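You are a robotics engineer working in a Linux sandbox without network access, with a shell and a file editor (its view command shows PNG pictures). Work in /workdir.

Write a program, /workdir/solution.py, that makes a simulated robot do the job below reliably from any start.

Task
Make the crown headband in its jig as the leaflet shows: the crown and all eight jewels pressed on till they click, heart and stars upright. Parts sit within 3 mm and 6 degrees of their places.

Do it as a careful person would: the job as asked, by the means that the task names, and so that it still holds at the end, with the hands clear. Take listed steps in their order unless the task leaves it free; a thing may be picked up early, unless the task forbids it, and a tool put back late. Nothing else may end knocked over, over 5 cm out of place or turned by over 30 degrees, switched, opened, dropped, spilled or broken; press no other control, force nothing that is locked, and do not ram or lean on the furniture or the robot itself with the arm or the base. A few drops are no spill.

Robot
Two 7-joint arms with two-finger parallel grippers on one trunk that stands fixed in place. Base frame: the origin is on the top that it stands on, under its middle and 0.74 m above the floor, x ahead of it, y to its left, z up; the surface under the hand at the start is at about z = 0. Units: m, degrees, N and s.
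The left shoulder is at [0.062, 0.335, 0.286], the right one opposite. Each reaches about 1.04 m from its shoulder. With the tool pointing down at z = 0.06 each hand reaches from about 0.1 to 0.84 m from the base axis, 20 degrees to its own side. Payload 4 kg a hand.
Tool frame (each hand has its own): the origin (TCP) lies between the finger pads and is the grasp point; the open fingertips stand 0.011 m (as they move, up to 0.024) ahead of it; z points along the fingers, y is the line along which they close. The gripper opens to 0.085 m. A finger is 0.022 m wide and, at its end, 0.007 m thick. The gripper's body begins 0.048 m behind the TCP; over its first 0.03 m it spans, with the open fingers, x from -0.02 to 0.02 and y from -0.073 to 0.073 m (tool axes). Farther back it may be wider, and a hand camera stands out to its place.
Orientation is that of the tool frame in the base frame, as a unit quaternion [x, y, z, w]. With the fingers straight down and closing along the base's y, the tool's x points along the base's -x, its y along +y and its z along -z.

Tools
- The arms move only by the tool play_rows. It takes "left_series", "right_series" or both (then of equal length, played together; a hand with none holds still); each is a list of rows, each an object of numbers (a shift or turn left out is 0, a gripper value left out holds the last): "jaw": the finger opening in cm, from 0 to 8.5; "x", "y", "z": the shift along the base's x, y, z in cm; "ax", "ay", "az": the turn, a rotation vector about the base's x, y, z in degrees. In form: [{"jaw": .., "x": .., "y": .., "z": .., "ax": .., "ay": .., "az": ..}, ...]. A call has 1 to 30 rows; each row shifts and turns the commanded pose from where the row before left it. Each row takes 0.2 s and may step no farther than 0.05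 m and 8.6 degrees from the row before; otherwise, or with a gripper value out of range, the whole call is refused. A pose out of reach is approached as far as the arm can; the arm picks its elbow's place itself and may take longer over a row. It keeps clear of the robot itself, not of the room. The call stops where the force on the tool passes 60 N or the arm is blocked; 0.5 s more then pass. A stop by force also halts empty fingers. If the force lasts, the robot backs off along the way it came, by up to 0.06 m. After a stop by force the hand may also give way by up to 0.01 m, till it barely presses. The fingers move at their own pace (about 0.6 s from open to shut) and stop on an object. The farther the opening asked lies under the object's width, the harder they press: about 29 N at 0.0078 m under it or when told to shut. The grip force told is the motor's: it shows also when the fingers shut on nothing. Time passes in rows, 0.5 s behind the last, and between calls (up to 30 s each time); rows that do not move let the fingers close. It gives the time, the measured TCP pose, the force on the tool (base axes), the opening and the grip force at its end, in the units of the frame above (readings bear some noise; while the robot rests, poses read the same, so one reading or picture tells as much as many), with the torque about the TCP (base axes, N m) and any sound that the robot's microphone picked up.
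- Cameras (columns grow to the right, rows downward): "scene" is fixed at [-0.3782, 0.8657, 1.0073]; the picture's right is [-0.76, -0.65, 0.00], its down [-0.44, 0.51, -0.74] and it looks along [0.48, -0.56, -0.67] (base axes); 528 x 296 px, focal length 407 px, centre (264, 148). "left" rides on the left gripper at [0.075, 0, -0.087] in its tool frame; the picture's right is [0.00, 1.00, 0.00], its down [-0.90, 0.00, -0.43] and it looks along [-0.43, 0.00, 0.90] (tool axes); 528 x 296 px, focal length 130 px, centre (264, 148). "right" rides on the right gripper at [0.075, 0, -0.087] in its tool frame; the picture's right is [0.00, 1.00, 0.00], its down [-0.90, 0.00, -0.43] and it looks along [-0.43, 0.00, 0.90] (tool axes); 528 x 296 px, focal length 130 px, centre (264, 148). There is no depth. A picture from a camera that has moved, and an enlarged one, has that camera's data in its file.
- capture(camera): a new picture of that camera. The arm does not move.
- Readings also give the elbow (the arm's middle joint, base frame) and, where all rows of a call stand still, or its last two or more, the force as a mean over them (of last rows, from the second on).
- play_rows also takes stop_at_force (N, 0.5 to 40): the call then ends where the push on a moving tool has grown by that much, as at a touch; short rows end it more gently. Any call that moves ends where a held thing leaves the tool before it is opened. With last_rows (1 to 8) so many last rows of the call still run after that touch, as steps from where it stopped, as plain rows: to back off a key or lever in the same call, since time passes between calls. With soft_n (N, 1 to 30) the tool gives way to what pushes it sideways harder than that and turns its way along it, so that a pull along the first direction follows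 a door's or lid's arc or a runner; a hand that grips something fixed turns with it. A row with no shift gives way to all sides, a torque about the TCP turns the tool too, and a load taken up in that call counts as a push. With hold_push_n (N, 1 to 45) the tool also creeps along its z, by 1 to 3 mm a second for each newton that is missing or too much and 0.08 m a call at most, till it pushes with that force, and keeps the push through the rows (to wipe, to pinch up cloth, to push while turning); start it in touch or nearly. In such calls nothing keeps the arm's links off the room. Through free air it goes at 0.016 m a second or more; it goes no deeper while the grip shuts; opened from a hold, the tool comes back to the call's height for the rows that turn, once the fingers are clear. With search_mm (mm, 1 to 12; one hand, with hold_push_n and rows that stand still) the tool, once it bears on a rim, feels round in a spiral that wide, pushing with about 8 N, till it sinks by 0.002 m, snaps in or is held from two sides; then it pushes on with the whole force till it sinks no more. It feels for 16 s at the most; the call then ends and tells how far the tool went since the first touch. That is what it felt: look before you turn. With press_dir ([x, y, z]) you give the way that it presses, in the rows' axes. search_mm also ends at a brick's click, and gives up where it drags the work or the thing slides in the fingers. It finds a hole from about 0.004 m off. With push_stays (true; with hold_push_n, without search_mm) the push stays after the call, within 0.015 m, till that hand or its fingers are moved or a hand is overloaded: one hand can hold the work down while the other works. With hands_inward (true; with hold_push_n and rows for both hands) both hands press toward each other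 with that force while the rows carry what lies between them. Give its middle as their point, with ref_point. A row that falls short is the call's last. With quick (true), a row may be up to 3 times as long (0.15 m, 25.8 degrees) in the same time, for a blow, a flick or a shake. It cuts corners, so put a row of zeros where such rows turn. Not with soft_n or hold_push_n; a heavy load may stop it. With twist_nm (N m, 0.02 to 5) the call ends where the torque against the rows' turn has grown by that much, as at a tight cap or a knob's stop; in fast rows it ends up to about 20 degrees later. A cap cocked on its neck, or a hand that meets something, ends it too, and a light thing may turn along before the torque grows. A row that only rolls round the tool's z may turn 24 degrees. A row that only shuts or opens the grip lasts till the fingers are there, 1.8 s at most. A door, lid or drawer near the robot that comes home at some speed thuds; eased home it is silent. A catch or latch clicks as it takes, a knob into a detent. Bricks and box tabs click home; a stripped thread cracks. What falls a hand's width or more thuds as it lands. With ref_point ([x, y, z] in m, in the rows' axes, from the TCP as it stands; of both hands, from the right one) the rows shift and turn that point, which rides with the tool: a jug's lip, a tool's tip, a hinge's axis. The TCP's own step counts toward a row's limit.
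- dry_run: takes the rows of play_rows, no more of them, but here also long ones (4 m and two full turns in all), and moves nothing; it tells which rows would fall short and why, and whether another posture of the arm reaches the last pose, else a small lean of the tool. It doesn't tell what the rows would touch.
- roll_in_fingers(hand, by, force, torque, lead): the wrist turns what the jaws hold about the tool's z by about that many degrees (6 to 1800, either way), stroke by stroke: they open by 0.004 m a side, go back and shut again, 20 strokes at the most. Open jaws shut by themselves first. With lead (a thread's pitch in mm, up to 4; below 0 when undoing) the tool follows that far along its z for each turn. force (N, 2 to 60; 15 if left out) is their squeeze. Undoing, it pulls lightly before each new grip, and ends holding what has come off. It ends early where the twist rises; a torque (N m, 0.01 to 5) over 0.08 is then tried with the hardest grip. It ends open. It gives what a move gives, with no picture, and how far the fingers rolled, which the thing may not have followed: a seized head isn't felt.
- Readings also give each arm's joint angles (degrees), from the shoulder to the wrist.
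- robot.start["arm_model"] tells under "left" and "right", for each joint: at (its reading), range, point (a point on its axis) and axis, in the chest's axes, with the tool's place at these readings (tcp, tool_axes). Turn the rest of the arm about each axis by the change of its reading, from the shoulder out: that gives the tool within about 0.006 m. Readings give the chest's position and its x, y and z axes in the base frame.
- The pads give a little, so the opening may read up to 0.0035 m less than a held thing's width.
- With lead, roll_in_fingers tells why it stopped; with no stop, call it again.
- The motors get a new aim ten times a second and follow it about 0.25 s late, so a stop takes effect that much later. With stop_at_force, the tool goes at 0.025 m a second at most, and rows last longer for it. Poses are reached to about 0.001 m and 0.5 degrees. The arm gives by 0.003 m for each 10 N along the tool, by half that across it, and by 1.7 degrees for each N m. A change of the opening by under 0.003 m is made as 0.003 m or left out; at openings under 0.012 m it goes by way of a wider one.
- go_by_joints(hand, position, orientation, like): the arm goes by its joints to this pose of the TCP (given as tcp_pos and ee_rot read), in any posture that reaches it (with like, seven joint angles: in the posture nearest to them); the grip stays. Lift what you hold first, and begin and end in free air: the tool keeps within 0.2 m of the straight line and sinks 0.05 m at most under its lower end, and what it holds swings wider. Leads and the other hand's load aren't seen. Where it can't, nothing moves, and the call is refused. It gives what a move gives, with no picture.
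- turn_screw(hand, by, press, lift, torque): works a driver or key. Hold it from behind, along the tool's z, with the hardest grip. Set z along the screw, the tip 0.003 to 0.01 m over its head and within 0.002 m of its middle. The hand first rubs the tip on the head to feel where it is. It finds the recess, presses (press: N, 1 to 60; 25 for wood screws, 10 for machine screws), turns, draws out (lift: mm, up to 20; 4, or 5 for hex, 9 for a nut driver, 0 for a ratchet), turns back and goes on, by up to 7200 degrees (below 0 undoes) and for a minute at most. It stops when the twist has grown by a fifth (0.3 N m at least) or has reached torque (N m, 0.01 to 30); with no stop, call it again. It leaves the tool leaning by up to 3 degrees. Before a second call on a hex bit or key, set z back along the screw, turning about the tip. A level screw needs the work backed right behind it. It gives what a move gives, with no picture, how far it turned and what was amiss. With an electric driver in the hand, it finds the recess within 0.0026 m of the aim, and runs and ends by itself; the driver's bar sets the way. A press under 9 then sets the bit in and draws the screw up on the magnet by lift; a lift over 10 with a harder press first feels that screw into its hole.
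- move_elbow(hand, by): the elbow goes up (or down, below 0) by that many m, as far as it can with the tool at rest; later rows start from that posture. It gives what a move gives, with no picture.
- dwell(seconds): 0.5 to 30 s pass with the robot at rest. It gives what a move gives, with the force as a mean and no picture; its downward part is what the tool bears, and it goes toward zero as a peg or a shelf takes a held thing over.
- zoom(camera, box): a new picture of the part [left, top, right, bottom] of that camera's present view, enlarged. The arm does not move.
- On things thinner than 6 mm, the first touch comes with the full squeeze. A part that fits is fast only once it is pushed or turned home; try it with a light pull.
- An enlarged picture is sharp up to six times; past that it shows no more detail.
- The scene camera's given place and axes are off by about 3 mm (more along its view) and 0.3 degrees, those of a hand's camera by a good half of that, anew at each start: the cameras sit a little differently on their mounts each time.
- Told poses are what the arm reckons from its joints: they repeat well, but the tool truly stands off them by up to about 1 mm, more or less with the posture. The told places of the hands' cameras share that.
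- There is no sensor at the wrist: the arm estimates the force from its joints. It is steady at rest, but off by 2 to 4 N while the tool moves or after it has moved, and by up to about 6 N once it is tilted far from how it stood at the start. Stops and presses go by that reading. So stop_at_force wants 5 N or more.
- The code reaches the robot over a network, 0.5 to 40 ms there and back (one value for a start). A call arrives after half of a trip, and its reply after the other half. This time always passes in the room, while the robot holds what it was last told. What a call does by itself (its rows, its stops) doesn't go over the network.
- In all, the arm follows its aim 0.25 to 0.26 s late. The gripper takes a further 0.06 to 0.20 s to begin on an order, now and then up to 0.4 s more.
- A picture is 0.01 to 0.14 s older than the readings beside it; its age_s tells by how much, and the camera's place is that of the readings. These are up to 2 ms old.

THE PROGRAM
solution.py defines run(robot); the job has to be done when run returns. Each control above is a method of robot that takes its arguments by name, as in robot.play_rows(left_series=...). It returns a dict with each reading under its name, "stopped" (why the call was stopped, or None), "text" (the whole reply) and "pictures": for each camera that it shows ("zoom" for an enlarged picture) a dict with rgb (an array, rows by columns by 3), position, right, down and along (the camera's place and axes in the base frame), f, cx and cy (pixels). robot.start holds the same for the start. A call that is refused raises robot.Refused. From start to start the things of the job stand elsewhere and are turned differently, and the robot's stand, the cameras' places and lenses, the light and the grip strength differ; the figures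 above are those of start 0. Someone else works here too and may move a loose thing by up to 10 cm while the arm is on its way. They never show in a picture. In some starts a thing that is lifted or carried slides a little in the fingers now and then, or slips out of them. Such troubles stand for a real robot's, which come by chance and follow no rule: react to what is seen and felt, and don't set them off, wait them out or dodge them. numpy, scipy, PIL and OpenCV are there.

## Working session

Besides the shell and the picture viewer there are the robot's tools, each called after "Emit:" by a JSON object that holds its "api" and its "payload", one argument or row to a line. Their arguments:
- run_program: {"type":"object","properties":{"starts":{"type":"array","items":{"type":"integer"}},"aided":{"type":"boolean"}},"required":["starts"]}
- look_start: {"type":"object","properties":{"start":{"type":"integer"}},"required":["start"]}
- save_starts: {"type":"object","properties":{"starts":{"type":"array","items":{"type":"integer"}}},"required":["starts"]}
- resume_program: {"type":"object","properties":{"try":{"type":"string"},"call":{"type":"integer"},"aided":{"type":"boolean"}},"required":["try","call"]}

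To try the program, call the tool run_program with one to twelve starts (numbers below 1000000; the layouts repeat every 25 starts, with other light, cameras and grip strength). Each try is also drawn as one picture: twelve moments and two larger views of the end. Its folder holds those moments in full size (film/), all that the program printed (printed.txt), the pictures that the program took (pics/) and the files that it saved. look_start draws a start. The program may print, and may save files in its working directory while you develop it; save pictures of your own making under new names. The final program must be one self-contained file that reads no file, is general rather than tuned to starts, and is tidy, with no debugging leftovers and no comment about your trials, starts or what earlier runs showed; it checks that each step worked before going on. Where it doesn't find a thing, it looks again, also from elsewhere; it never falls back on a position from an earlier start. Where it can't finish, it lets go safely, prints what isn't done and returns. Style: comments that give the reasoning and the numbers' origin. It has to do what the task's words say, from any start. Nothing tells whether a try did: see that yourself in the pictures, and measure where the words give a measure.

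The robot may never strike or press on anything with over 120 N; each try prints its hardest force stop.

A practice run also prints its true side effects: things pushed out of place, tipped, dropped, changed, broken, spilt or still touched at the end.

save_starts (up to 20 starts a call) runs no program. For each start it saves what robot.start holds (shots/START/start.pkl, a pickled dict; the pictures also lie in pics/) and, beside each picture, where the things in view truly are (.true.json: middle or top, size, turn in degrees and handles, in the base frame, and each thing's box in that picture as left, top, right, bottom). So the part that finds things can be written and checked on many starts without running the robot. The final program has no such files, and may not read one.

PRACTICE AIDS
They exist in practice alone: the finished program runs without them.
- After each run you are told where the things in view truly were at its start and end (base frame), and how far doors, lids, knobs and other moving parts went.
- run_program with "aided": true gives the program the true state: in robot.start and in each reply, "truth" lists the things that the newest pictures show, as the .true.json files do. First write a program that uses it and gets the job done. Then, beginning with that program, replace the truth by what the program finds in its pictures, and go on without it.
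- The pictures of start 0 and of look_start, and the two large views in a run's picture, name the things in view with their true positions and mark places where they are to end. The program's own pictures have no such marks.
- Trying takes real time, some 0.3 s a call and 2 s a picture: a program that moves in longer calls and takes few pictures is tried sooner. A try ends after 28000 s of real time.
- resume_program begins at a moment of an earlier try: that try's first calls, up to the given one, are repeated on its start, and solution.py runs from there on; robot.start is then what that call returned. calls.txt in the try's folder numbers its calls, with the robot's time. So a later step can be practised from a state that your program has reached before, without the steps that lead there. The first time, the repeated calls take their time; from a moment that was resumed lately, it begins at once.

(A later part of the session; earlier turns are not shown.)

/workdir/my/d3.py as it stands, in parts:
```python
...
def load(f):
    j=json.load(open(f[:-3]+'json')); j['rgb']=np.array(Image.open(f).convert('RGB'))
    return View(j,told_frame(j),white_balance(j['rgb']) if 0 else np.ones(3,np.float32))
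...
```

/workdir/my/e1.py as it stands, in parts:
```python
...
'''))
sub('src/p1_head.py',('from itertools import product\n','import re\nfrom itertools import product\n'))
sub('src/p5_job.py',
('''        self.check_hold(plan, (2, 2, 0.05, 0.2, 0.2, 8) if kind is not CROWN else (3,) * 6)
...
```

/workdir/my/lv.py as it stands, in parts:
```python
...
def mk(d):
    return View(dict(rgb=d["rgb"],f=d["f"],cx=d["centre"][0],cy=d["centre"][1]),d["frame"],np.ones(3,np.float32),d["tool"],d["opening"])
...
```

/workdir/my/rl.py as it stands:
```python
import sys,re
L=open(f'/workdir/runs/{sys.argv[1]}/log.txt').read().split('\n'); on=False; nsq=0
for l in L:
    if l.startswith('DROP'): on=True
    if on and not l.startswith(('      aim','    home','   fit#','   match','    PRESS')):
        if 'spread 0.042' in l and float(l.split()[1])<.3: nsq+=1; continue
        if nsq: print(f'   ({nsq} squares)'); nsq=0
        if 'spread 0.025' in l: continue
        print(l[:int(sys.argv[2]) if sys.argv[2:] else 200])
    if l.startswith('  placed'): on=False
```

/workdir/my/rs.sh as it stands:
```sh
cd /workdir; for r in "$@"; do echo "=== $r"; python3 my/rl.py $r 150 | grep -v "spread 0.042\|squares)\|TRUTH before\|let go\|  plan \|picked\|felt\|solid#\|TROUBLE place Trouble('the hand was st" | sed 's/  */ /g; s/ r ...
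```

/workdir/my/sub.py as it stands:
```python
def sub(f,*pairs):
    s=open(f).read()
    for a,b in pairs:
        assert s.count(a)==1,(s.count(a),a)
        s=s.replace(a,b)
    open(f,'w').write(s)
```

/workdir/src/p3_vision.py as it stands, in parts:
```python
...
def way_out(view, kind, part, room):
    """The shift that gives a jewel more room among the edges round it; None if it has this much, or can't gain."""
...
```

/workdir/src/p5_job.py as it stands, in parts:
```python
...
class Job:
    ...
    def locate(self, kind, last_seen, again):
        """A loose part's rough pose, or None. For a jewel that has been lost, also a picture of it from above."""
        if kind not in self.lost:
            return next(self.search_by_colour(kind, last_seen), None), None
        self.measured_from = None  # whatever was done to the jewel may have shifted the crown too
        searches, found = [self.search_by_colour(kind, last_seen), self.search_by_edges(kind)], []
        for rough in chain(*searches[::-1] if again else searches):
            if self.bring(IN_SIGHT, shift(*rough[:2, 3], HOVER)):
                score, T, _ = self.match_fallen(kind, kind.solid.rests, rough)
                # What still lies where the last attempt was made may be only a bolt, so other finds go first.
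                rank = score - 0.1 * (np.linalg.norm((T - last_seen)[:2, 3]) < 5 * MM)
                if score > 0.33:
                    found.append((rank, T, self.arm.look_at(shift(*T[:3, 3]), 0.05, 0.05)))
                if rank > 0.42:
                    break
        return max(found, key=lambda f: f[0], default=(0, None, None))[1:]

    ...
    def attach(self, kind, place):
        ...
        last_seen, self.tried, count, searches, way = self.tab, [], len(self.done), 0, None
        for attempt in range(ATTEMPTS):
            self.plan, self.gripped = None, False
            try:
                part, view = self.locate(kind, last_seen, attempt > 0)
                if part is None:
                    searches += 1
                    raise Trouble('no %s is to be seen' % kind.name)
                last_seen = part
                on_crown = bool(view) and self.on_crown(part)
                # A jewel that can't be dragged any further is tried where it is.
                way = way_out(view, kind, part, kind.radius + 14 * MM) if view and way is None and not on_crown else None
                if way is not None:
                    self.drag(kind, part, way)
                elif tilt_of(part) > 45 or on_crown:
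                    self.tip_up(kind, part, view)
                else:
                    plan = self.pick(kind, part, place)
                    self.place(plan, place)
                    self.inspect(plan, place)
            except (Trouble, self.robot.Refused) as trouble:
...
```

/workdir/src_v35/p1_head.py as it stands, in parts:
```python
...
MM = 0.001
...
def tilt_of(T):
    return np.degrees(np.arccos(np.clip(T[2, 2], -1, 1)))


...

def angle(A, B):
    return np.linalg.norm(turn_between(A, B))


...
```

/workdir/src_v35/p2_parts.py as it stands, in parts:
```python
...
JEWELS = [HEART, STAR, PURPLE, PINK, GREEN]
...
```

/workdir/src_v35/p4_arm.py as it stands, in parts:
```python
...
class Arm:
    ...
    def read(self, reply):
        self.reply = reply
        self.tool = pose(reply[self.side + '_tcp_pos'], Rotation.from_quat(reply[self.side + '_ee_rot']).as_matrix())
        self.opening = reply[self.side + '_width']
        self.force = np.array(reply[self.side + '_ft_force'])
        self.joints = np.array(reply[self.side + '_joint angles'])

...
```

Emit:
{"api": "run_program", "payload": {
  "starts": [7,13,18,2],
  "aided": true
}}

```text
start 7: the program ran to its end; ended at 2771 s after 2204 calls; force stops 0; side effects: none; picture: runs/036_start7/film.png
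truly, at the start (base frame, m): gold crown middle [0.132, -0.17, 0.014], turned 42.0 degrees; red heart jewel middle [0.396, -0.502, 0.01], turned -33.0 degrees; blue star jewel middle [0.413, -0.431, 0.01], turned -44.0 degrees; blue star jewel middle [0.381, -0.57, 0.01], turned -78.0 degrees; green round jewel middle [0.327, -0.485, 0.01], turned -58.0 degrees; pink round jewel middle [0.423, -0.543, 0.01], turned -49.0 degrees; purple round jewel middle [0.439, -0.475, 0.01], turned -58.0 degrees; pink round jewel middle [0.354, -0.527, 0.01], turned -38.0 degrees; leaflet middle [0.443, -0.105, 0.133], turned -34.0 degrees; jewel tray middle [0.396, -0.501, 0.005], turned -58.0 degrees; pink headband middle [0.246, -0.32, 0.016], turned -45.0 degrees
truly, at the end (base frame, m): gold crown middle [0.302, -0.264, 0.023], turned -45.0 degrees; red heart jewel middle [0.294, -0.272, 0.033], turned -45.0 degrees; blue star jewel middle [0.311, -0.298, 0.033], turned -43.0 degrees; blue star jewel middle [0.268, -0.255, 0.033], turned -44.0 degrees; green round jewel middle [0.328, -0.485, 0.01], turned -58.0 degrees; pink round jewel middle [0.283, -0.255, 0.033], turned -7.0 degrees; pink round jewel middle [0.295, -0.226, 0.033], turned 27.0 degrees; green round jewel middle [0.465, -0.517, 0.01], turned -58.0 degrees; jewel tray middle [0.396, -0.501, 0.005], turned -58.0 degrees; leaflet middle [0.443, -0.105, 0.133], turned -34.0 degrees; pink headband middle [0.247, -0.32, 0.016], turned -44.0 degrees
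Trouble: the hand was stopped on its way
Trouble: the hand was stopped on its way
Trouble: the hand was stopped on its way
Trouble: neither arm can take the fallen pink round jewel
Trouble: neither arm can take the fallen pink round jewel
Trouble: neither arm can take the fallen pink round jewel
Trouble: the fingers did not close on the fallen pink round jewel
Trouble: neither arm can take the fallen pink round jewel
Trouble: neither arm can take the fallen pink round jewel
Trouble: neither arm can take the fallen pink round jewel
Trouble: the fingers did not close on the fallen pink round jewel
Trouble: the fingers did not close on the fallen pink round jewel
Trouble: neither arm can take the fallen pink round jewel
Trouble: no pink round jewel is to be seen
Trouble: no pink round jewel is to be seen
Not done: pink round jewel, green round jewel, green round jewel

start 13: the program ran to its end; ended at 2192 s after 1746 calls; force stops 0; side effects: none; picture: runs/036_start13/film.png
truly, at the start (base frame, m): gold crown middle [0.146, -0.056, 0.007], turned 82.0 degrees; red heart jewel middle [0.393, -0.476, 0.01], turned -6.0 degrees; blue star jewel middle [0.376, -0.406, 0.01], turned -17.0 degrees; blue star jewel middle [0.411, -0.543, 0.01], turned -51.0 degrees; green round jewel middle [0.324, -0.492, 0.01], turned -31.0 degrees; pink round jewel middle [0.436, -0.501, 0.01], turned -22.0 degrees; purple round jewel middle [0.419, -0.433, 0.01], turned -31.0 degrees; pink round jewel middle [0.367, -0.518, 0.01], turned -11.0 degrees; green round jewel middle [0.461, -0.458, 0.01], turned -31.0 degrees; leaflet middle [0.48, -0.102, 0.133], turned -46.0 degrees; jewel tray middle [0.393, -0.475, 0.005], turned -31.0 degrees; pink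 headband middle [0.211, -0.284, 0.016], turned -45.0 degrees
truly, at the end (base frame, m): gold crown middle [0.268, -0.229, 0.023], turned -46.0 degrees; red heart jewel middle [0.26, -0.236, 0.033], turned -48.0 degrees; blue star jewel middle [0.275, -0.262, 0.033], turned 27.0 degrees; blue star jewel middle [0.233, -0.219, 0.033], turned 28.0 degrees; green round jewel middle [0.313, -0.268, 0.033], turned 22.0 degrees; pink round jewel middle [0.306, -0.236, 0.033], turned 169.0 degrees; purple round jewel middle [0.293, -0.204, 0.033], turned -84.0 degrees; pink round jewel middle [0.261, -0.19, 0.033], turned 62.0 degrees; green round jewel middle [0.229, -0.183, 0.033], turned -81.0 degrees; pink headband middle [0.211, -0.284, 0.016], turned -45.0 degrees; leaflet middle [0.48, -0.102, 0.133], turned -46.0 degrees; jewel tray middle [0.378, -0.475, 0.005], turned -32.0 degrees
Trouble: the hand was stopped on its way
Trouble: the fallen red heart was not made out
Trouble: the hand was stopped on its way
Trouble: the hand was stopped on its way
Trouble: the fallen purple round jewel was not made out
Trouble: the fallen purple round jewel was not made out
Trouble: the hand was stopped on its way
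Trouble: the hand was stopped on its way
Trouble: the hand was stopped on its way
The crown and all eight jewels have clicked into their places.

start 18: the program ran to its end; ended at 843 s after 734 calls; force stops 0; side effects: none; picture: runs/036_start18/film.png
truly, at the start (base frame, m): red heart jewel middle [0.392, -0.461, 0.01], turned -21.0 degrees; blue star jewel middle [0.395, -0.388, 0.01], turned -32.0 degrees; blue star jewel middle [0.391, -0.53, 0.01], turned -66.0 degrees; green round jewel middle [0.322, -0.458, 0.01], turned -46.0 degrees; pink round jewel middle [0.427, -0.496, 0.01], turned -37.0 degrees; purple round jewel middle [0.428, -0.425, 0.01], turned -46.0 degrees; pink round jewel middle [0.356, -0.494, 0.01], turned -26.0 degrees; green round jewel middle [0.463, -0.461, 0.01], turned -46.0 degrees; leaflet middle [0.468, -0.121, 0.133], turned -38.0 degrees; jewel tray middle [0.392, -0.46, 0.005], turned -46.0 degrees; pink headband middle [0.246, -0.32, 0.016], turned -45.0 degrees
truly, at the end (base frame, m): gold crown middle [0.302, -0.264, 0.023], turned -46.0 degrees; red heart jewel middle [0.295, -0.272, 0.033], turned -46.0 degrees; blue star jewel middle [0.269, -0.255, 0.033], turned -48.0 degrees; blue star jewel middle [0.311, -0.298, 0.033], turned -45.0 degrees; green round jewel middle [0.264, -0.218, 0.033], turned -10.0 degrees; pink round jewel middle [0.296, -0.226, 0.033], turned 34.0 degrees; purple round jewel middle [0.328, -0.24, 0.033], turned -10.0 degrees; pink round jewel middle [0.341, -0.272, 0.033], turned 27.0 degrees; green round jewel middle [0.347, -0.305, 0.033], turned -114.0 degrees; pink headband middle [0.246, -0.319, 0.016], turned -46.0 degrees; jewel tray middle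 [0.391, -0.459, 0.005], turned -46.0 degrees; leaflet middle [0.468, -0.121, 0.133], turned -38.0 degrees
Trouble: the hand was stopped on its way
Trouble: the green round jewel has moved
Trouble: the hand was stopped on its way
Trouble: the fingers did not close on the fallen green round jewel
The crown and all eight jewels have clicked into their places.

start 2: the program ran to its end; ended at 757 s after 705 calls; force stops 0; side effects: none; picture: runs/036_start2/film.png
truly, at the start (base frame, m): gold crown middle [0.13, 0.114, 0.016], turned -22.0 degrees; red heart jewel middle [0.223, -0.292, 0.01], turned -61.0 degrees; blue star jewel middle [0.271, -0.238, 0.01], turned -72.0 degrees; blue star jewel middle [0.179, -0.346, 0.01], turned -106.0 degrees; green round jewel middle [0.171, -0.246, 0.01], turned -86.0 degrees; pink round jewel middle [0.228, -0.342, 0.01], turned -77.0 degrees; purple round jewel middle [0.274, -0.288, 0.01], turned -86.0 degrees; pink round jewel middle [0.174, -0.295, 0.01], turned -66.0 degrees; green round jewel middle [0.278, -0.338, 0.01], turned -86.0 degrees; leaflet middle [0.487, -0.086, 0.133], turned -94.0 degrees; pink headband middle [0.148, -0.1, 0.016], turned -90.0 degrees; jewel tray middle [0.224, -0.292, 0.005], turned -86.0 degrees
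truly, at the end (base frame, m): gold crown middle [0.225, -0.093, 0.023], turned -86.0 degrees; red heart jewel middle [0.215, -0.094, 0.033], turned -86.0 degrees; blue star jewel middle [0.206, -0.064, 0.033], turned -85.0 degrees; blue star jewel middle [0.209, -0.125, 0.033], turned -156.0 degrees; green round jewel middle [0.234, -0.153, 0.033], turned -84.0 degrees; pink round jewel middle [0.25, -0.123, 0.033], turned -51.0 degrees; purple round jewel middle [0.261, -0.09, 0.033], turned -83.0 degrees; pink round jewel middle [0.245, -0.059, 0.033], turned -49.0 degrees; green round jewel middle [0.225, -0.033, 0.033], turned 59.0 degrees; pink headband middle [0.147, -0.098, 0.016], turned -86.0 degrees; jewel tray middle [0.225, -0.291, 0.005], turned -86.0 degrees; leaflet middle [0.487, -0.086, 0.133], turned -94.0 degrees
Trouble: the hand was stopped on its way
Trouble: the hand was stopped on its way
Trouble: the hand was stopped on its way
Trouble: the fingers did not close on the fallen green round jewel
The crown and all eight jewels have clicked into their places.
```

```bash
cd /workdir; bash my/rs.sh 036_start7 | sed -n '/DROP.*180/,$p' | tail -75 | cut -c1-200; bash my/rs.sh 036_start13 | cut -c1-200 | head -120
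```

```text
DROP at [ 289.9 -233.4 89.7] yaw -28.2 tilt 0.3 [((0.282, -0.252, 0.033), 180), ((0.354, -0.527, 0.01), 0)]
== pink t=627.2 [ 282.2 -251.5 36. ] TILT 180
 TROUBLE tip_up Trouble('neither arm can take the fallen pink') t=627.2
 TRUTH after [((0.282, -0.252, 0.033), 180), ((0.354, -0.527, 0.01), 0)]
== pink t=643.1 [ 282.4 -252.1 36. ] TILT 180
 TROUBLE tip_up Trouble('neither arm can take the fallen pink') t=643.1
 TRUTH after [((0.282, -0.252, 0.033), 180), ((0.354, -0.527, 0.01), 0)]
== pink t=743.8 [ 354.6 -528.2 12.3] TILT 0
 way#331 room 21 None
 touch True tips 3.6 F 7.0
 placed t=784.6
=== 036_start13
DROP at [ 266.2 -233.9 89.9] yaw 6.4 tilt 6.0 [((0.265, -0.267, 0.034), 150)]
== red heart t=166.0 [ 265.6 -268.4 36. ] TILT 180
 tipping left w 21.4 take [ 264.6 -268.3 57.1] yaw 81.0 tilt 0.0 down [ 201.6 -291.5 39. ] yaw 75.0 tilt 0.0
 TROUBLE tip_up Trouble('the fallen red heart was not made out') t=192.2
 TRUTH after [((0.265, -0.267, 0.034), 150)]
== red heart t=353.2 [ 261.9 -270.9 12.3] TILT 180
 tipping left w 21.1 take [ 260.8 -270.6 33.4] yaw -108.0 tilt 0.0 down [ 201.5 -291.5 39.1] yaw -105.0 tilt 0.0
 touch True tips 22.4 F 3.6
 tipped part [ 263.1 -268.9 35.4] yaw 72.0 tilt 0.0 held 22.2 t=420.9
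 TRUTH after [((0.203, -0.285, 0.024), 180)]
== red heart t=423.3 [ 204.3 -284.2 24. ] TILT 180
 way#121 room 26 [ 15. -26.]
 touch True tips 29.5 F 2.6
 dragged t=456.4
 TRUTH after drag [((0.219, -0.31, 0.024), 180)]
== red heart t=458.7 [ 220. -310. 24.] TILT 180
 tipping left w 21.1 take [ 221.3 -298.3 43.2] yaw 78.0 tilt 30.0 down [ 384.9 -459.1 16.5] yaw -60.0 tilt 58.0
 touch True tips 17.8 F 4.3
 halved 1
 halved 1
 touch True tips 5.0 F 2.3
 tipped part [ 219.9 -310.5 25.7] yaw -102.0 tilt 0.0 held 21.5 t=518.4
 TRUTH after [((0.399, -0.473, 0.012), 90)]
== red heart t=530.6 [ 397.5 -472. 12.3] TILT 90
 way#142 room 26 [-18. 18.]
 touch True tips 26.0 F 5.0
 dragged t=564.2
 TRUTH after drag [((0.386, -0.457, 0.01), 0)]
== red heart t=566.1 [ 385.9 -457.4 12.3] TILT 0
 touch True tips 4.4 F 5.1
 placed t=615.7
DROP at [ 247.8 -239.9 91. ] yaw -10.9 tilt 8.8 [((0.239, -0.234, 0.033), 0), ((0.37, -0.4, 0.01), 0)]
== blue star t=653.2 [ 240.4 -235. 36. ] TILT 0
 tipping left w 21.3 take [ 240.4 -235.4 60.8] yaw -0.0 tilt 0.0 down [ 202.6 -292.1 42.7] yaw -0.0 tilt 0.0
 touch True tips 23.3 F 3.8
 tipped part [ 239. -234.6 31.9] yaw 180.0 tilt 0.0 held 21.5 t=691.6
 TRUTH after [((0.203, -0.291, 0.024), 0), ((0.37, -0.4, 0.01), 0)]
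== blue star t=697.6 [ 202.9 -291.9 24. ] TILT 0
 way#193 room 24 None
 touch True tips 17.9 F 4.0
 placed t=733.1
DROP at [ 288.7 -205.7 87.2] yaw 9.6 tilt 0.3 [((0.3, -0.216, 0.028), 90)]
== purple t=825.0 [ 299.4 -213.7 24. ] TILT 90
 way#247 room 21 None
 tipping left w 15.4 take [ 301.9 -218. 41.7] yaw -60.0 tilt 0.0 down [ 407.3 -415.9 17.7] yaw -60.0 tilt 58.0
 TROUBLE tip_up Trouble('the fallen purple was not made out') t=837.6
 TRUTH after [((0.3, -0.216, 0.028), 90)]
== purple t=932.1 [ 298.7 -214.1 24. ] TILT 90
 way#326 room 21 None
 tipping right w 15.4 take [ 300.7 -217.6 43.9] yaw -60.0 tilt 30.0 down [ 409.5 -441.3 17.6] yaw 75.0 tilt 30.0
 TROUBLE tip_up Trouble('the fallen purple was not made out') t=972.1
 TRUTH after [((0.3, -0.216, 0.028), 90)]
== purple t=1073.0 [ 299.7 -213.5 24. ] TILT 90
 way#405 room 21 [10. -0.]
 touch True tips 34.1 F 2.7
 dragged t=1132.6
 TRUTH after drag [((0.304, -0.214, 0.028), 90)]
== purple t=1238.4 [ 304.3 -213.6 24. ] TILT 90
 tipping right w 15.4 take [ 304.9 -214.6 43.7] yaw 120.0 tilt 15.0 down [ 211.9 -301.1 32.6] yaw -45.0 tilt 30.0
 touch True tips 24.8 F 6.4
 touch True tips 17.7 F 5.8
 tipped part [ 304.2 -211.9 32.1] yaw -60.0 tilt 0.0 held 16.0 t=1324.0
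 TRUTH after [((0.199, -0.285, 0.025), 90)]
== purple t=1331.0 [ 199.9 -286.3 24. ] TILT 90
 way#500 room 21 None
 tipping left w 15.4 take [ 199.4 -285.4 43.7] yaw 120.0 tilt 15.0 down [ 214.3 -280.1 28.7] yaw -135.0 tilt 45.0
 touch True tips 17.9 F 3.6
 touch True tips 17.7 F 4.8
 tipped part [ 200.3 -286.8 25.2] yaw -60.0 tilt 0.0 held 15.6 t=1382.2
 TRUTH after [((0.212, -0.283, 0.024), 0)]
== purple t=1391.6 [ 211.1 -282.7 24. ] TILT 0
 way#513 room 21 [-11. -11.]
 touch True tips 29.5 F 1.3
 dragged t=1417.7
 TRUTH after drag [((0.201, -0.293, 0.024), 0)]
== purple t=1419.6 [ 200.6 -292.9 24. ] TILT 0
 touch True tips 17.8 F 6.7
 placed t=1456.8
DROP at [ 268.2 -183.2 86. ] yaw 44.0 tilt 0.2 [((0.35, -0.166, 0.006), 180), ((0.43, -0.495, 0.01), 0)]
== pink t=1522.4 [ 350.6 -165. 12.3] TILT 180
 way#572 room 21 None
 tipping left w 14.6 take [ 343.6 -174.5 31.7] yaw -126.0 tilt 30.0 down [ 356.8 -494.5 16.6] yaw -75.0 tilt 58.0
 touch True tips -0.0 F 3.0
 touch True tips 3.5 F 3.5
 tipped part [ 349.6 -164.9 7.8] yaw 54.0 tilt 0.0 held 14.8 t=1576.5
 TRUTH after [((0.364, -0.513, 0.011), 90), ((0.43, -0.495, 0.01), 0)]
== pink t=1586.4 [ 364.6 -511.8 12.3] TILT 90
 way#585 room 21 [ 0. 20.]
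 touch True tips 18.7 F 3.3
 dragged t=1618.9
 TRUTH after drag [((0.364, -0.511, 0.011), 90), ((0.43, -0.495, 0.01), 0)]
== pink t=1620.7 [ 364.3 -509.9 12.3] TILT 90
 tipping right w 15.4 take [ 365.7 -513.8 32.2] yaw -70.0 tilt 30.0 down [ 417.4 -441.3 17.6] yaw 105.0 tilt 30.0
 touch True tips 4.0 F 6.8
 touch True tips 3.9 F 5.9
 tipped part [ 364. -510.2 11.4] yaw 110.0 tilt 0.0 held 15.6 t=1668.1
 TRUTH after [((0.415, -0.435, 0.01), 0), ((0.43, -0.495, 0.01), 0)]
== pink t=1670.8 [ 416.3 -434.8 12.3] TILT 0
 way#606 room 21 None
 touch True tips 4.3 F 4.5
 placed t=1709.5
DROP at [ 316.3 -249.1 82.2] yaw 151.9 tilt 0.4 [((0.261, -0.19, 0.033), 0), ((0.373, -0.196, 0.006), 0)]
== pink t=1767.8 [ 373.9 -194.9 12.3] TILT 0
 way#672 room 21 [-10. 17.]
 touch True tips 11.9 F 6.9
 dragged t=1806.1
 TRUTH after drag [((0.261, -0.19, 0.033), 0), ((0.363, -0.179, 0.006), 0)]
== pink t=1808.0 [ 364.3 -178.4 12.3] TILT 0
 touch True tips 0.0 F 3.5
 placed t=1853.0
DROP at [ 247. -197.5 90.7] yaw 42.1 tilt 6.2 [((0.319, -0.487, 0.01), 0), ((0.352, -0.134, 0.007), 90)]
== green t=1948.0 [ 353.4 -131.4 12.3] TILT 90
 way#751 room 21 [-14. -4.]
 touch True tips 14.2 F 1.5
 dragged t=1991.5
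 TRUTH after drag [((0.319, -0.487, 0.01), 0), ((0.344, -0.142, 0.006), 180)]
== green t=1997.6 [ 344. -142.3 12.3] TILT 180
 tipping left w 14.6 take [ 337.1 -151.9 31.7] yaw -126.0 tilt 30.0 down [ 356.8 -494.5 16.6] yaw -75.0 tilt 58.0
 touch True tips -0.1 F 2.7
```

```bash
cd /workdir; cat > /tmp/e2.py <<'EOF'
import sys; sys.path.insert(0,'my')
from sub import sub
sub('src/p5_job.py',
("""                last_seen = part
                on_crown = bool(view) and self.on_crown(part)
                # A jewel that can't be dragged any further is tried where it is.
                way = way_out(view, kind, part, kind.radius + 14 * MM) if view and way is None and not on_crown else None
""","""                on_crown, stuck, last_seen = bool(view) and self.on_crown(part), same_spot(part, last_seen), part
                # On the crown, dragging is the last resort. What can't be dragged any further is tried where it is.
                may_drag = view and way is None and (stuck or not on_crown)
                way = way_out(view, kind, part, kind.radius + 14 * MM) if may_drag else None
"""),
("""rank = score - 0.1 * (np.linalg.norm((T - last_seen)[:2, 3]) < 5 * MM)""","""rank = score - 0.1 * same_spot(T, last_seen)"""))
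sub('src/p1_head.py',
("""def angle(A, B):""","""def same_spot(A, B):
    return np.linalg.norm((A - B)[:2, 3]) < 5 * MM


def angle(A, B):"""))
EOF
python3 /tmp/e2.py; cat > my/t21.py <<'EOF'
exec(open('/workdir/my/lv.py').read())
K={k.name:k for k in JEWELS}
for run in sys.argv[1:]:
    F=pickle.load(open('/workdir/runs/'+run+'/fits.pkl','rb'))
    for i,(who,name,vs,guess,spread,a,T,s) in enumerate(F):
        if who=='solid' and tilt_of(T)>170 and s>0.5 and spread<0.01 and abs(guess[2,3]-0.036)<1e-3 and 'pink' in name:
            v=mk(vs[-1]); w=way_out(v,K[name],T,K[name].radius+.014); print(i,T[:3,3].round(3),None if w is None else w[:2,3].round(3))
EOF
python3 my/t21.py 035_start7 036_start7 | head -30
```

```text
175 [ 0.29 -0.25  0.04] None
193 [ 0.29 -0.25  0.04] None
211 [ 0.29 -0.25  0.04] None
229 [ 0.29 -0.25  0.04] None
247 [ 0.29 -0.25  0.04] None
265 [ 0.29 -0.25  0.04] None
283 [ 0.29 -0.25  0.04] None
301 [ 0.29 -0.25  0.04] None
319 [ 0.29 -0.25  0.04] None
337 [ 0.29 -0.25  0.04] None
355 [ 0.29 -0.25  0.04] None
373 [ 0.29 -0.25  0.04] None
391 [ 0.29 -0.25  0.04] None
409 [ 0.29 -0.25  0.04] None
427 [ 0.29 -0.25  0.04] None
242 [ 0.28 -0.25  0.04] None
260 [ 0.28 -0.25  0.04] None
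371 [ 0.28 -0.25  0.04] None
```

```bash
cd /workdir; cat > /tmp/e3.py <<'EOF'
import sys; sys.path.insert(0,'my')
from sub import sub
sub('src/p5_job.py',
("""                on_crown, stuck, last_seen = bool(view) and self.on_crown(part), same_spot(part, last_seen), part
                # On the crown, dragging is the last resort. What can't be dragged any further is tried where it is.
                may_drag = view and way is None and (stuck or not on_crown)
                way = way_out(view, kind, part, kind.radius + 14 * MM) if may_drag else None
""","""                last_seen = part
                on_crown = bool(view) and self.on_crown(part)
                # A jewel that can't be dragged any further is tried where it is.
                way = way_out(view, kind, part, kind.radius + 14 * MM) if view and way is None and not on_crown else None
"""),
("""rank = score - 0.1 * same_spot(T, last_seen)""","""rank = score - 0.1 * (np.linalg.norm((T - last_seen)[:2, 3]) < 5 * MM)"""))
sub('src/p1_head.py',
("""def same_spot(A, B):
    return np.linalg.norm((A - B)[:2, 3]) < 5 * MM


def angle(A, B):""","""def angle(A, B):"""))
EOF
python3 /tmp/e3.py; ./build.sh
```

```text
1789 solution.py
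```

Emit:
{"api": "run_program", "payload": {
  "starts": [140,141,142,143,144,145,146,147,148,149,150,151]
}}

```text
start 140: the program ran to its end; ended at 378 s after 363 calls; force stops 0; side effects: none; picture: runs/037_start140/film.png
truly, at the start (base frame, m): gold crown middle [0.125, -0.153, 0.016], turned -164.0 degrees; red heart jewel middle [0.418, -0.512, 0.01], turned -24.0 degrees; blue star jewel middle [0.424, -0.439, 0.01], turned -35.0 degrees; blue star jewel middle [0.415, -0.581, 0.01], turned -69.0 degrees; green round jewel middle [0.348, -0.506, 0.01], turned -49.0 degrees; pink round jewel middle [0.451, -0.549, 0.01], turned -40.0 degrees; purple round jewel middle [0.456, -0.478, 0.01], turned -49.0 degrees; pink round jewel middle [0.381, -0.544, 0.01], turned -29.0 degrees; green round jewel middle [0.489, -0.516, 0.01], turned -49.0 degrees; leaflet middle [0.534, -0.175, 0.133], turned -35.0 degrees; jewel tray middle [0.418, -0.511, 0.005], turned -49.0 degrees; pink headband middle [0.246, -0.32, 0.016], turned -45.0 degrees
truly, at the end (base frame, m): gold crown middle [0.305, -0.267, 0.023], turned -47.0 degrees; red heart jewel middle [0.297, -0.274, 0.033], turned -46.0 degrees; blue star jewel middle [0.27, -0.256, 0.033], turned 24.0 degrees; blue star jewel middle [0.312, -0.301, 0.033], turned -46.0 degrees; green round jewel middle [0.267, -0.22, 0.033], turned 27.0 degrees; pink round jewel middle [0.299, -0.228, 0.033], turned 26.0 degrees; purple round jewel middle [0.331, -0.243, 0.033], turned -12.0 degrees; pink round jewel middle [0.343, -0.275, 0.033], turned 25.0 degrees; green round jewel middle [0.349, -0.308, 0.033], turned -12.0 degrees; pink headband middle [0.247, -0.32, 0.016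], turned -47.0 degrees; leaflet middle [0.534, -0.175, 0.133], turned -35.0 degrees; jewel tray middle [0.418, -0.511, 0.005], turned -49.0 degrees
The crown and all eight jewels have clicked into their places.

start 141: the program ran to its end; ended at 373 s after 368 calls; force stops 0; side effects: none; picture: runs/037_start141/film.png
truly, at the start (base frame, m): gold crown middle [0.233, 0.253, 0.007], turned 8.0 degrees; red heart jewel middle [0.158, -0.125, 0.01], turned -67.0 degrees; blue star jewel middle [0.212, -0.077, 0.01], turned -78.0 degrees; purple round jewel middle [0.209, -0.127, 0.01], turned -92.0 degrees; green round jewel middle [0.207, -0.177, 0.01], turned -92.0 degrees; leaflet middle [0.468, 0.145, 0.133], turned -78.0 degrees; pink headband middle [0.148, 0.1, 0.016], turned -90.0 degrees
truly, at the end (base frame, m): gold crown middle [0.225, 0.096, 0.023], turned -92.0 degrees; red heart jewel middle [0.215, 0.096, 0.033], turned -92.0 degrees; blue star jewel middle [0.209, 0.127, 0.033], turned -91.0 degrees; blue star jewel middle [0.207, 0.067, 0.033], turned -92.0 degrees; green round jewel middle [0.232, 0.156, 0.033], turned -95.0 degrees; pink round jewel middle [0.247, 0.063, 0.033], turned -56.0 degrees; purple round jewel middle [0.261, 0.095, 0.033], turned -56.0 degrees; pink round jewel middle [0.249, 0.127, 0.033], turned -20.0 degrees; green round jewel middle [0.228, 0.036, 0.033], turned -91.0 degrees; pink headband middle [0.147, 0.099, 0.016], turned -92.0 degrees; jewel tray middle [0.159, -0.125, 0.005], turned -92.0 degrees; leaflet middle [0.468, 0.145, 0.133], turned -78.0 degrees
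The crown and all eight jewels have clicked into their places.

start 142: the program ran to its end; ended at 389 s after 367 calls; force stops 0; side effects: none; picture: runs/037_start142/film.png
truly, at the start (base frame, m): gold crown middle [0.196, 0.249, 0.017], turned -125.0 degrees; red heart jewel middle [0.228, -0.286, 0.01], turned -62.0 degrees; blue star jewel middle [0.277, -0.233, 0.01], turned -73.0 degrees; blue star jewel middle [0.183, -0.339, 0.01], turned -107.0 degrees; green round jewel middle [0.177, -0.239, 0.01], turned -87.0 degrees; pink round jewel middle [0.232, -0.336, 0.01], turned -78.0 degrees; purple round jewel middle [0.279, -0.283, 0.01], turned -87.0 degrees; pink round jewel middle [0.179, -0.289, 0.01], turned -67.0 degrees; green round jewel middle [0.282, -0.333, 0.01], turned -87.0 degrees; leaflet middle [0.501, -0.073, 0.133], turned -91.0 degrees; pink headband middle [0.148, 0.0, 0.016], turned -90.0 degrees; jewel tray middle [0.229, -0.286, 0.005], turned -87.0 degrees
truly, at the end (base frame, m): gold crown middle [0.227, -0.003, 0.023], turned -92.0 degrees; red heart jewel middle [0.216, -0.003, 0.033], turned -91.0 degrees; blue star jewel middle [0.208, -0.032, 0.033], turned -93.0 degrees; blue star jewel middle [0.21, 0.027, 0.033], turned -163.0 degrees; green round jewel middle [0.229, -0.063, 0.033], turned -90.0 degrees; pink round jewel middle [0.25, 0.028, 0.033], turned -58.0 degrees; purple round jewel middle [0.262, -0.004, 0.033], turned -90.0 degrees; pink round jewel middle [0.248, -0.036, 0.033], turned -56.0 degrees; green round jewel middle [0.233, 0.057, 0.033], turned -57.0 degrees; pink headband middle [0.148, 0.0, 0.016], turned -92.0 degrees; leaflet middle [0.501, -0.073, 0.133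], turned -91.0 degrees; jewel tray middle [0.23, -0.287, 0.005], turned -87.0 degrees
The crown and all eight jewels have clicked into their places.

start 143: the program ran to its end; ended at 381 s after 368 calls; force stops 0; side effects: none; picture: runs/037_start143/film.png
truly, at the start (base frame, m): gold crown middle [0.094, -0.121, 0.018], turned 76.0 degrees; red heart jewel middle [0.392, -0.461, 0.01], turned -21.0 degrees; blue star jewel middle [0.394, -0.388, 0.01], turned -32.0 degrees; blue star jewel middle [0.391, -0.53, 0.01], turned -66.0 degrees; green round jewel middle [0.321, -0.458, 0.01], turned -46.0 degrees; pink round jewel middle [0.427, -0.496, 0.01], turned -37.0 degrees; purple round jewel middle [0.428, -0.425, 0.01], turned -46.0 degrees; pink round jewel middle [0.356, -0.494, 0.01], turned -26.0 degrees; green round jewel middle [0.463, -0.461, 0.01], turned -46.0 degrees; leaflet middle [0.468, -0.121, 0.133], turned -38.0 degrees; jewel tray middle [0.392, -0.46, 0.005], turned -46.0 degrees
truly, at the end (base frame, m): gold crown middle [0.304, -0.266, 0.023], turned -46.0 degrees; red heart jewel middle [0.296, -0.273, 0.033], turned -46.0 degrees; blue star jewel middle [0.269, -0.256, 0.033], turned 25.0 degrees; blue star jewel middle [0.312, -0.3, 0.033], turned -44.0 degrees; green round jewel middle [0.265, -0.22, 0.033], turned 25.0 degrees; pink round jewel middle [0.298, -0.227, 0.033], turned 26.0 degrees; purple round jewel middle [0.329, -0.241, 0.033], turned -10.0 degrees; pink round jewel middle [0.342, -0.273, 0.033], turned 28.0 degrees; green round jewel middle [0.348, -0.306, 0.033], turned -11.0 degrees; pink headband middle [0.247, -0.32, 0.016], turned -46.0 degrees; leaflet middle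 [0.468, -0.121, 0.133], turned -38.0 degrees; jewel tray middle [0.392, -0.459, 0.005], turned -46.0 degrees
The crown and all eight jewels have clicked into their places.

start 144: the program ran to its end; ended at 380 s after 363 calls; force stops 0; side effects: none; picture: runs/037_start144/film.png
truly, at the start (base frame, m): gold crown middle [0.163, -0.117, 0.008], turned 72.0 degrees; red heart jewel middle [0.38, -0.535, 0.01], turned -17.0 degrees; blue star jewel middle [0.377, -0.463, 0.01], turned -28.0 degrees; blue star jewel middle [0.385, -0.604, 0.01], turned -62.0 degrees; green round jewel middle [0.31, -0.538, 0.01], turned -42.0 degrees; pink round jewel middle [0.418, -0.568, 0.01], turned -33.0 degrees; purple round jewel middle [0.414, -0.497, 0.01], turned -42.0 degrees; pink round jewel middle [0.347, -0.572, 0.01], turned -22.0 degrees; leaflet middle [0.439, -0.062, 0.133], turned -34.0 degrees; jewel tray middle [0.38, -0.534, 0.005], turned -42.0 degrees; pink headband middle [0.246, -0.32, 0.016], turned -45.0 degrees
truly, at the end (base frame, m): gold crown middle [0.304, -0.266, 0.023], turned -47.0 degrees; red heart jewel middle [0.296, -0.274, 0.033], turned -47.0 degrees; blue star jewel middle [0.269, -0.256, 0.033], turned 24.0 degrees; blue star jewel middle [0.311, -0.3, 0.033], turned -45.0 degrees; green round jewel middle [0.267, -0.219, 0.033], turned 25.0 degrees; pink round jewel middle [0.299, -0.228, 0.033], turned 25.0 degrees; purple round jewel middle [0.33, -0.242, 0.033], turned -11.0 degrees; pink round jewel middle [0.342, -0.275, 0.033], turned 24.0 degrees; green round jewel middle [0.348, -0.307, 0.033], turned -12.0 degrees; pink headband middle [0.246, -0.32, 0.016], turned -47.0 degrees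; leaflet middle [0.439, -0.062, 0.133], turned -34.0 degrees; jewel tray middle [0.38, -0.534, 0.005], turned -42.0 degrees
The crown and all eight jewels have clicked into their places.

start 145: the program ran to its end; ended at 450 s after 406 calls; force stops 0; side effects: none; picture: runs/037_start145/film.png
truly, at the start (base frame, m): gold crown middle [0.136, -0.211, 0.01], turned 37.0 degrees; red heart jewel middle [0.437, -0.518, 0.01], turned -51.0 degrees; blue star jewel middle [0.475, -0.456, 0.01], turned -62.0 degrees; blue star jewel middle [0.403, -0.578, 0.01], turned -96.0 degrees; green round jewel middle [0.377, -0.481, 0.01], turned -76.0 degrees; pink round jewel middle [0.45, -0.566, 0.01], turned -67.0 degrees; purple round jewel middle [0.486, -0.505, 0.01], turned -76.0 degrees; pink round jewel middle [0.389, -0.529, 0.01], turned -56.0 degrees; green round jewel middle [0.499, -0.553, 0.01], turned -76.0 degrees; leaflet middle [0.426, -0.1, 0.133], turned -57.0 degrees; jewel tray middle [0.438, -0.517, 0.005], turned -76.0 degrees
truly, at the end (base frame, m): gold crown middle [0.304, -0.265, 0.023], turned -47.0 degrees; red heart jewel middle [0.296, -0.273, 0.033], turned -47.0 degrees; blue star jewel middle [0.312, -0.299, 0.033], turned -46.0 degrees; blue star jewel middle [0.27, -0.256, 0.033], turned -47.0 degrees; green round jewel middle [0.266, -0.219, 0.033], turned -10.0 degrees; pink round jewel middle [0.298, -0.227, 0.033], turned -10.0 degrees; purple round jewel middle [0.33, -0.241, 0.033], turned -47.0 degrees; pink round jewel middle [0.342, -0.273, 0.033], turned -11.0 degrees; green round jewel middle [0.348, -0.306, 0.033], turned -48.0 degrees; pink headband middle [0.247, -0.32, 0.016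], turned -46.0 degrees; leaflet middle [0.426, -0.1, 0.133], turned -57.0 degrees; jewel tray middle [0.438, -0.517, 0.005], turned -76.0 degrees
Trouble: the fingers did not close squarely on the crown
Trouble: the crown has slipped in the fingers, or out of them
The crown and all eight jewels have clicked into their places.

start 146: the program ran to its end; ended at 389 s after 367 calls; force stops 0; side effects: none; picture: runs/037_start146/film.png
truly, at the start (base frame, m): gold crown middle [0.132, -0.204, 0.01], turned -152.0 degrees; red heart jewel middle [0.398, -0.53, 0.01], turned -6.0 degrees; blue star jewel middle [0.381, -0.46, 0.01], turned -17.0 degrees; blue star jewel middle [0.417, -0.597, 0.01], turned -51.0 degrees; green round jewel middle [0.33, -0.547, 0.01], turned -31.0 degrees; pink round jewel middle [0.441, -0.555, 0.01], turned -22.0 degrees; purple round jewel middle [0.424, -0.486, 0.01], turned -31.0 degrees; pink round jewel middle [0.373, -0.572, 0.01], turned -11.0 degrees; jewel tray middle [0.398, -0.529, 0.005], turned -31.0 degrees; leaflet middle [0.554, -0.197, 0.133], turned -66.0 degrees; pink headband middle [0.246, -0.32, 0.016], turned -45.0 degrees
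truly, at the end (base frame, m): gold crown middle [0.305, -0.268, 0.023], turned -48.0 degrees; red heart jewel middle [0.297, -0.275, 0.033], turned -48.0 degrees; blue star jewel middle [0.311, -0.302, 0.033], turned 27.0 degrees; blue star jewel middle [0.271, -0.257, 0.033], turned 23.0 degrees; green round jewel middle [0.268, -0.221, 0.033], turned 23.0 degrees; pink round jewel middle [0.301, -0.229, 0.033], turned 26.0 degrees; purple round jewel middle [0.332, -0.244, 0.033], turned 22.0 degrees; pink round jewel middle [0.343, -0.277, 0.033], turned 24.0 degrees; green round jewel middle [0.349, -0.31, 0.033], turned -15.0 degrees; pink headband middle [0.247, -0.321, 0.016], turned -48.0 degrees; leaflet middle [0.554, -0.197, 0.133], turned -66.0 degrees; jewel tray middle [0.399, -0.53, 0.005], turned -31.0 degrees
The crown and all eight jewels have clicked into their places.

start 147: the program ran to its end; ended at 356 s after 356 calls; force stops 0; side effects: none; picture: runs/037_start147/film.png
truly, at the start (base frame, m): gold crown middle [0.169, -0.143, 0.01], turned -102.0 degrees; red heart jewel middle [0.465, -0.512, 0.01], turned -56.0 degrees; blue star jewel middle [0.509, -0.453, 0.01], turned -67.0 degrees; blue star jewel middle [0.426, -0.569, 0.01], turned -101.0 degrees; green round jewel middle [0.409, -0.47, 0.01], turned -81.0 degrees; pink round jewel middle [0.474, -0.561, 0.01], turned -72.0 degrees; purple round jewel middle [0.516, -0.503, 0.01], turned -81.0 degrees; pink round jewel middle [0.417, -0.519, 0.01], turned -61.0 degrees; green round jewel middle [0.524, -0.553, 0.01], turned -81.0 degrees; leaflet middle [0.427, -0.081, 0.133], turned -43.0 degrees; jewel tray middle [0.466, -0.511, 0.005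], turned -81.0 degrees; pink headband middle [0.246, -0.32, 0.016], turned -45.0 degrees
truly, at the end (base frame, m): gold crown middle [0.303, -0.265, 0.023], turned -46.0 degrees; red heart jewel middle [0.296, -0.273, 0.033], turned -46.0 degrees; blue star jewel middle [0.312, -0.299, 0.033], turned -45.0 degrees; blue star jewel middle [0.27, -0.256, 0.033], turned -47.0 degrees; green round jewel middle [0.265, -0.219, 0.033], turned -7.0 degrees; pink round jewel middle [0.297, -0.227, 0.033], turned -9.0 degrees; purple round jewel middle [0.329, -0.241, 0.033], turned -47.0 degrees; pink round jewel middle [0.342, -0.273, 0.033], turned -9.0 degrees; green round jewel middle [0.348, -0.305, 0.033], turned -45.0 degrees; pink headband middle [0.247, -0.32, 0.016], turned -46.0 degrees; leaflet middle [0.427, -0.081, 0.133], turned -43.0 degrees; jewel tray middle [0.466, -0.511, 0.005], turned -81.0 degrees
The crown and all eight jewels have clicked into their places.

start 148: the program ran to its end; ended at 786 s after 714 calls; force stops 0; side effects: none; picture: runs/037_start148/film.png
truly, at the start (base frame, m): gold crown middle [0.177, -0.107, 0.007], turned 50.0 degrees; red heart jewel middle [0.337, -0.495, 0.01], turned 6.0 degrees; blue star jewel middle [0.306, -0.43, 0.01], turned -5.0 degrees; blue star jewel middle [0.369, -0.557, 0.01], turned -39.0 degrees; pink round jewel middle [0.384, -0.51, 0.01], turned -10.0 degrees; purple round jewel middle [0.353, -0.447, 0.01], turned -19.0 degrees; pink round jewel middle [0.321, -0.541, 0.01], turned 1.0 degrees; green round jewel middle [0.4, -0.463, 0.01], turned -19.0 degrees; leaflet middle [0.494, -0.12, 0.133], turned -53.0 degrees; jewel tray middle [0.337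, -0.494, 0.005], turned -19.0 degrees; pink headband middle [0.211, -0.284, 0.016], turned -45.0 degrees
truly, at the end (base frame, m): gold crown middle [0.27, -0.233, 0.023], turned -48.0 degrees; red heart jewel middle [0.262, -0.24, 0.033], turned -47.0 degrees; blue star jewel middle [0.236, -0.222, 0.033], turned 25.0 degrees; blue star jewel middle [0.276, -0.267, 0.033], turned 26.0 degrees; green round jewel middle [0.313, -0.275, 0.033], turned -14.0 degrees; pink round jewel middle [0.308, -0.242, 0.033], turned 23.0 degrees; purple round jewel middle [0.296, -0.209, 0.033], turned 25.0 degrees; pink round jewel middle [0.265, -0.194, 0.033], turned 61.0 degrees; green round jewel middle [0.233, -0.185, 0.033], turned 24.0 degrees; pink headband middle [0.211, -0.285, 0.016], turned -48.0 degrees; leaflet middle [0.494, -0.12, 0.133], turned -53.0 degrees; jewel tray middle [0.294, -0.485, 0.005], turned -16.0 degrees
Trouble: the hand was stopped on its way
Trouble: something is in the way of the hand at the green round jewel
Trouble: the hand was stopped on its way
The crown and all eight jewels have clicked into their places.

start 149: the program ran to its end; ended at 396 s after 379 calls; force stops 0; side effects: none; picture: runs/037_start149/film.png
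truly, at the start (base frame, m): gold crown middle [0.098, -0.184, 0.017], turned -56.0 degrees; red heart jewel middle [0.391, -0.525, 0.01], turned -24.0 degrees; blue star jewel middle [0.397, -0.453, 0.01], turned -35.0 degrees; blue star jewel middle [0.387, -0.595, 0.01], turned -69.0 degrees; green round jewel middle [0.321, -0.519, 0.01], turned -49.0 degrees; pink round jewel middle [0.424, -0.562, 0.01], turned -40.0 degrees; purple round jewel middle [0.429, -0.492, 0.01], turned -49.0 degrees; pink round jewel middle [0.353, -0.557, 0.01], turned -29.0 degrees; green round jewel middle [0.462, -0.53, 0.01], turned -49.0 degrees; leaflet middle [0.384, -0.053, 0.133], turned -37.0 degrees; jewel tray middle [0.391, -0.524, 0.005], turned -49.0 degrees; pink headband middle [0.246, -0.32, 0.016], turned -45.0 degrees
truly, at the end (base frame, m): gold crown middle [0.305, -0.267, 0.023], turned -48.0 degrees; red heart jewel middle [0.297, -0.275, 0.033], turned -46.0 degrees; blue star jewel middle [0.312, -0.301, 0.033], turned -47.0 degrees; blue star jewel middle [0.271, -0.257, 0.033], turned 24.0 degrees; green round jewel middle [0.268, -0.22, 0.033], turned 25.0 degrees; pink round jewel middle [0.3, -0.229, 0.033], turned 26.0 degrees; purple round jewel middle [0.331, -0.244, 0.033], turned -12.0 degrees; pink round jewel middle [0.343, -0.276, 0.033], turned 25.0 degrees; green round jewel middle [0.348, -0.309, 0.033], turned -12.0 degrees; pink headband middle [0.247, -0.321, 0.016], turned -48.0 degrees; leaflet middle [0.384, -0.053, 0.133], turned -37.0 degrees; jewel tray middle [0.391, -0.524, 0.005], turned -49.0 degrees
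Trouble: something is in the way of the hand at the crown
The crown and all eight jewels have clicked into their places.

start 150: the program ran to its end; ended at 400 s after 381 calls; force stops 0; side effects: none; picture: runs/037_start150/film.png
truly, at the start (base frame, m): gold crown middle [0.283, 0.426, 0.007], turned -109.0 degrees; red heart jewel middle [0.21, -0.09, 0.01], turned -35.0 degrees; blue star jewel middle [0.229, -0.02, 0.01], turned -46.0 degrees; blue star jewel middle [0.193, -0.157, 0.01], turned -80.0 degrees; green round jewel middle [0.142, -0.071, 0.01], turned -60.0 degrees; pink round jewel middle [0.235, -0.132, 0.01], turned -51.0 degrees; purple round jewel middle [0.254, -0.064, 0.01], turned -60.0 degrees; pink round jewel middle [0.167, -0.114, 0.01], turned -40.0 degrees; green round jewel middle [0.279, -0.107, 0.01], turned -60.0 degrees; leaflet middle [0.486, 0.293, 0.133], turned -88.0 degrees; jewel tray middle [0.21, -0.089, 0.005], turned -60.0 degrees
truly, at the end (base frame, m): gold crown middle [0.226, 0.201, 0.023], turned -89.0 degrees; red heart jewel middle [0.215, 0.201, 0.033], turned -89.0 degrees; blue star jewel middle [0.207, 0.232, 0.033], turned -18.0 degrees; blue star jewel middle [0.209, 0.171, 0.033], turned -89.0 degrees; green round jewel middle [0.232, 0.141, 0.033], turned -53.0 degrees; pink round jewel middle [0.248, 0.234, 0.033], turned -18.0 degrees; purple round jewel middle [0.262, 0.202, 0.033], turned -55.0 degrees; pink round jewel middle [0.249, 0.17, 0.033], turned -19.0 degrees; green round jewel middle [0.23, 0.261, 0.033], turned -18.0 degrees; pink headband middle [0.147, 0.2, 0.016], turned -89.0 degrees; jewel tray middle [0.21, -0.089, 0.005], turned -60.0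 degrees; leaflet middle [0.486, 0.293, 0.133], turned -88.0 degrees
Trouble: the purple round jewel has moved
The crown and all eight jewels have clicked into their places.

start 151: the program ran to its end; ended at 387 s after 378 calls; force stops 0; side effects: none; picture: runs/037_start151/film.png
truly, at the start (base frame, m): gold crown middle [0.161, -0.157, 0.008], turned 65.0 degrees; red heart jewel middle [0.414, -0.499, 0.01], turned -49.0 degrees; blue star jewel middle [0.449, -0.435, 0.01], turned -60.0 degrees; blue star jewel middle [0.382, -0.56, 0.01], turned -94.0 degrees; green round jewel middle [0.352, -0.464, 0.01], turned -74.0 degrees; pink round jewel middle [0.428, -0.546, 0.01], turned -65.0 degrees; purple round jewel middle [0.462, -0.484, 0.01], turned -74.0 degrees; pink round jewel middle [0.366, -0.512, 0.01], turned -54.0 degrees; green round jewel middle [0.476, -0.532, 0.01], turned -74.0 degrees; leaflet middle [0.544, -0.16, 0.133], turned -57.0 degrees; jewel tray middle [0.414, -0.498, 0.005], turned -74.0 degrees; pink headband middle [0.246, -0.32, 0.016], turned -45.0 degrees
truly, at the end (base frame, m): gold crown middle [0.304, -0.266, 0.023], turned -47.0 degrees; red heart jewel middle [0.296, -0.273, 0.033], turned -47.0 degrees; blue star jewel middle [0.271, -0.256, 0.033], turned -47.0 degrees; blue star jewel middle [0.312, -0.3, 0.033], turned -46.0 degrees; green round jewel middle [0.266, -0.219, 0.033], turned -11.0 degrees; pink round jewel middle [0.342, -0.274, 0.033], turned -11.0 degrees; purple round jewel middle [0.33, -0.242, 0.033], turned -45.0 degrees; pink round jewel middle [0.298, -0.227, 0.033], turned -11.0 degrees; green round jewel middle [0.348, -0.307, 0.033], turned -47.0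 degrees; pink headband middle [0.246, -0.32, 0.016], turned -47.0 degrees; leaflet middle [0.544, -0.16, 0.133], turned -57.0 degrees; jewel tray middle [0.414, -0.498, 0.005], turned -74.0 degrees
Trouble: something is in the way of the hand at the crown
The crown and all eight jewels have clicked into their places.
```

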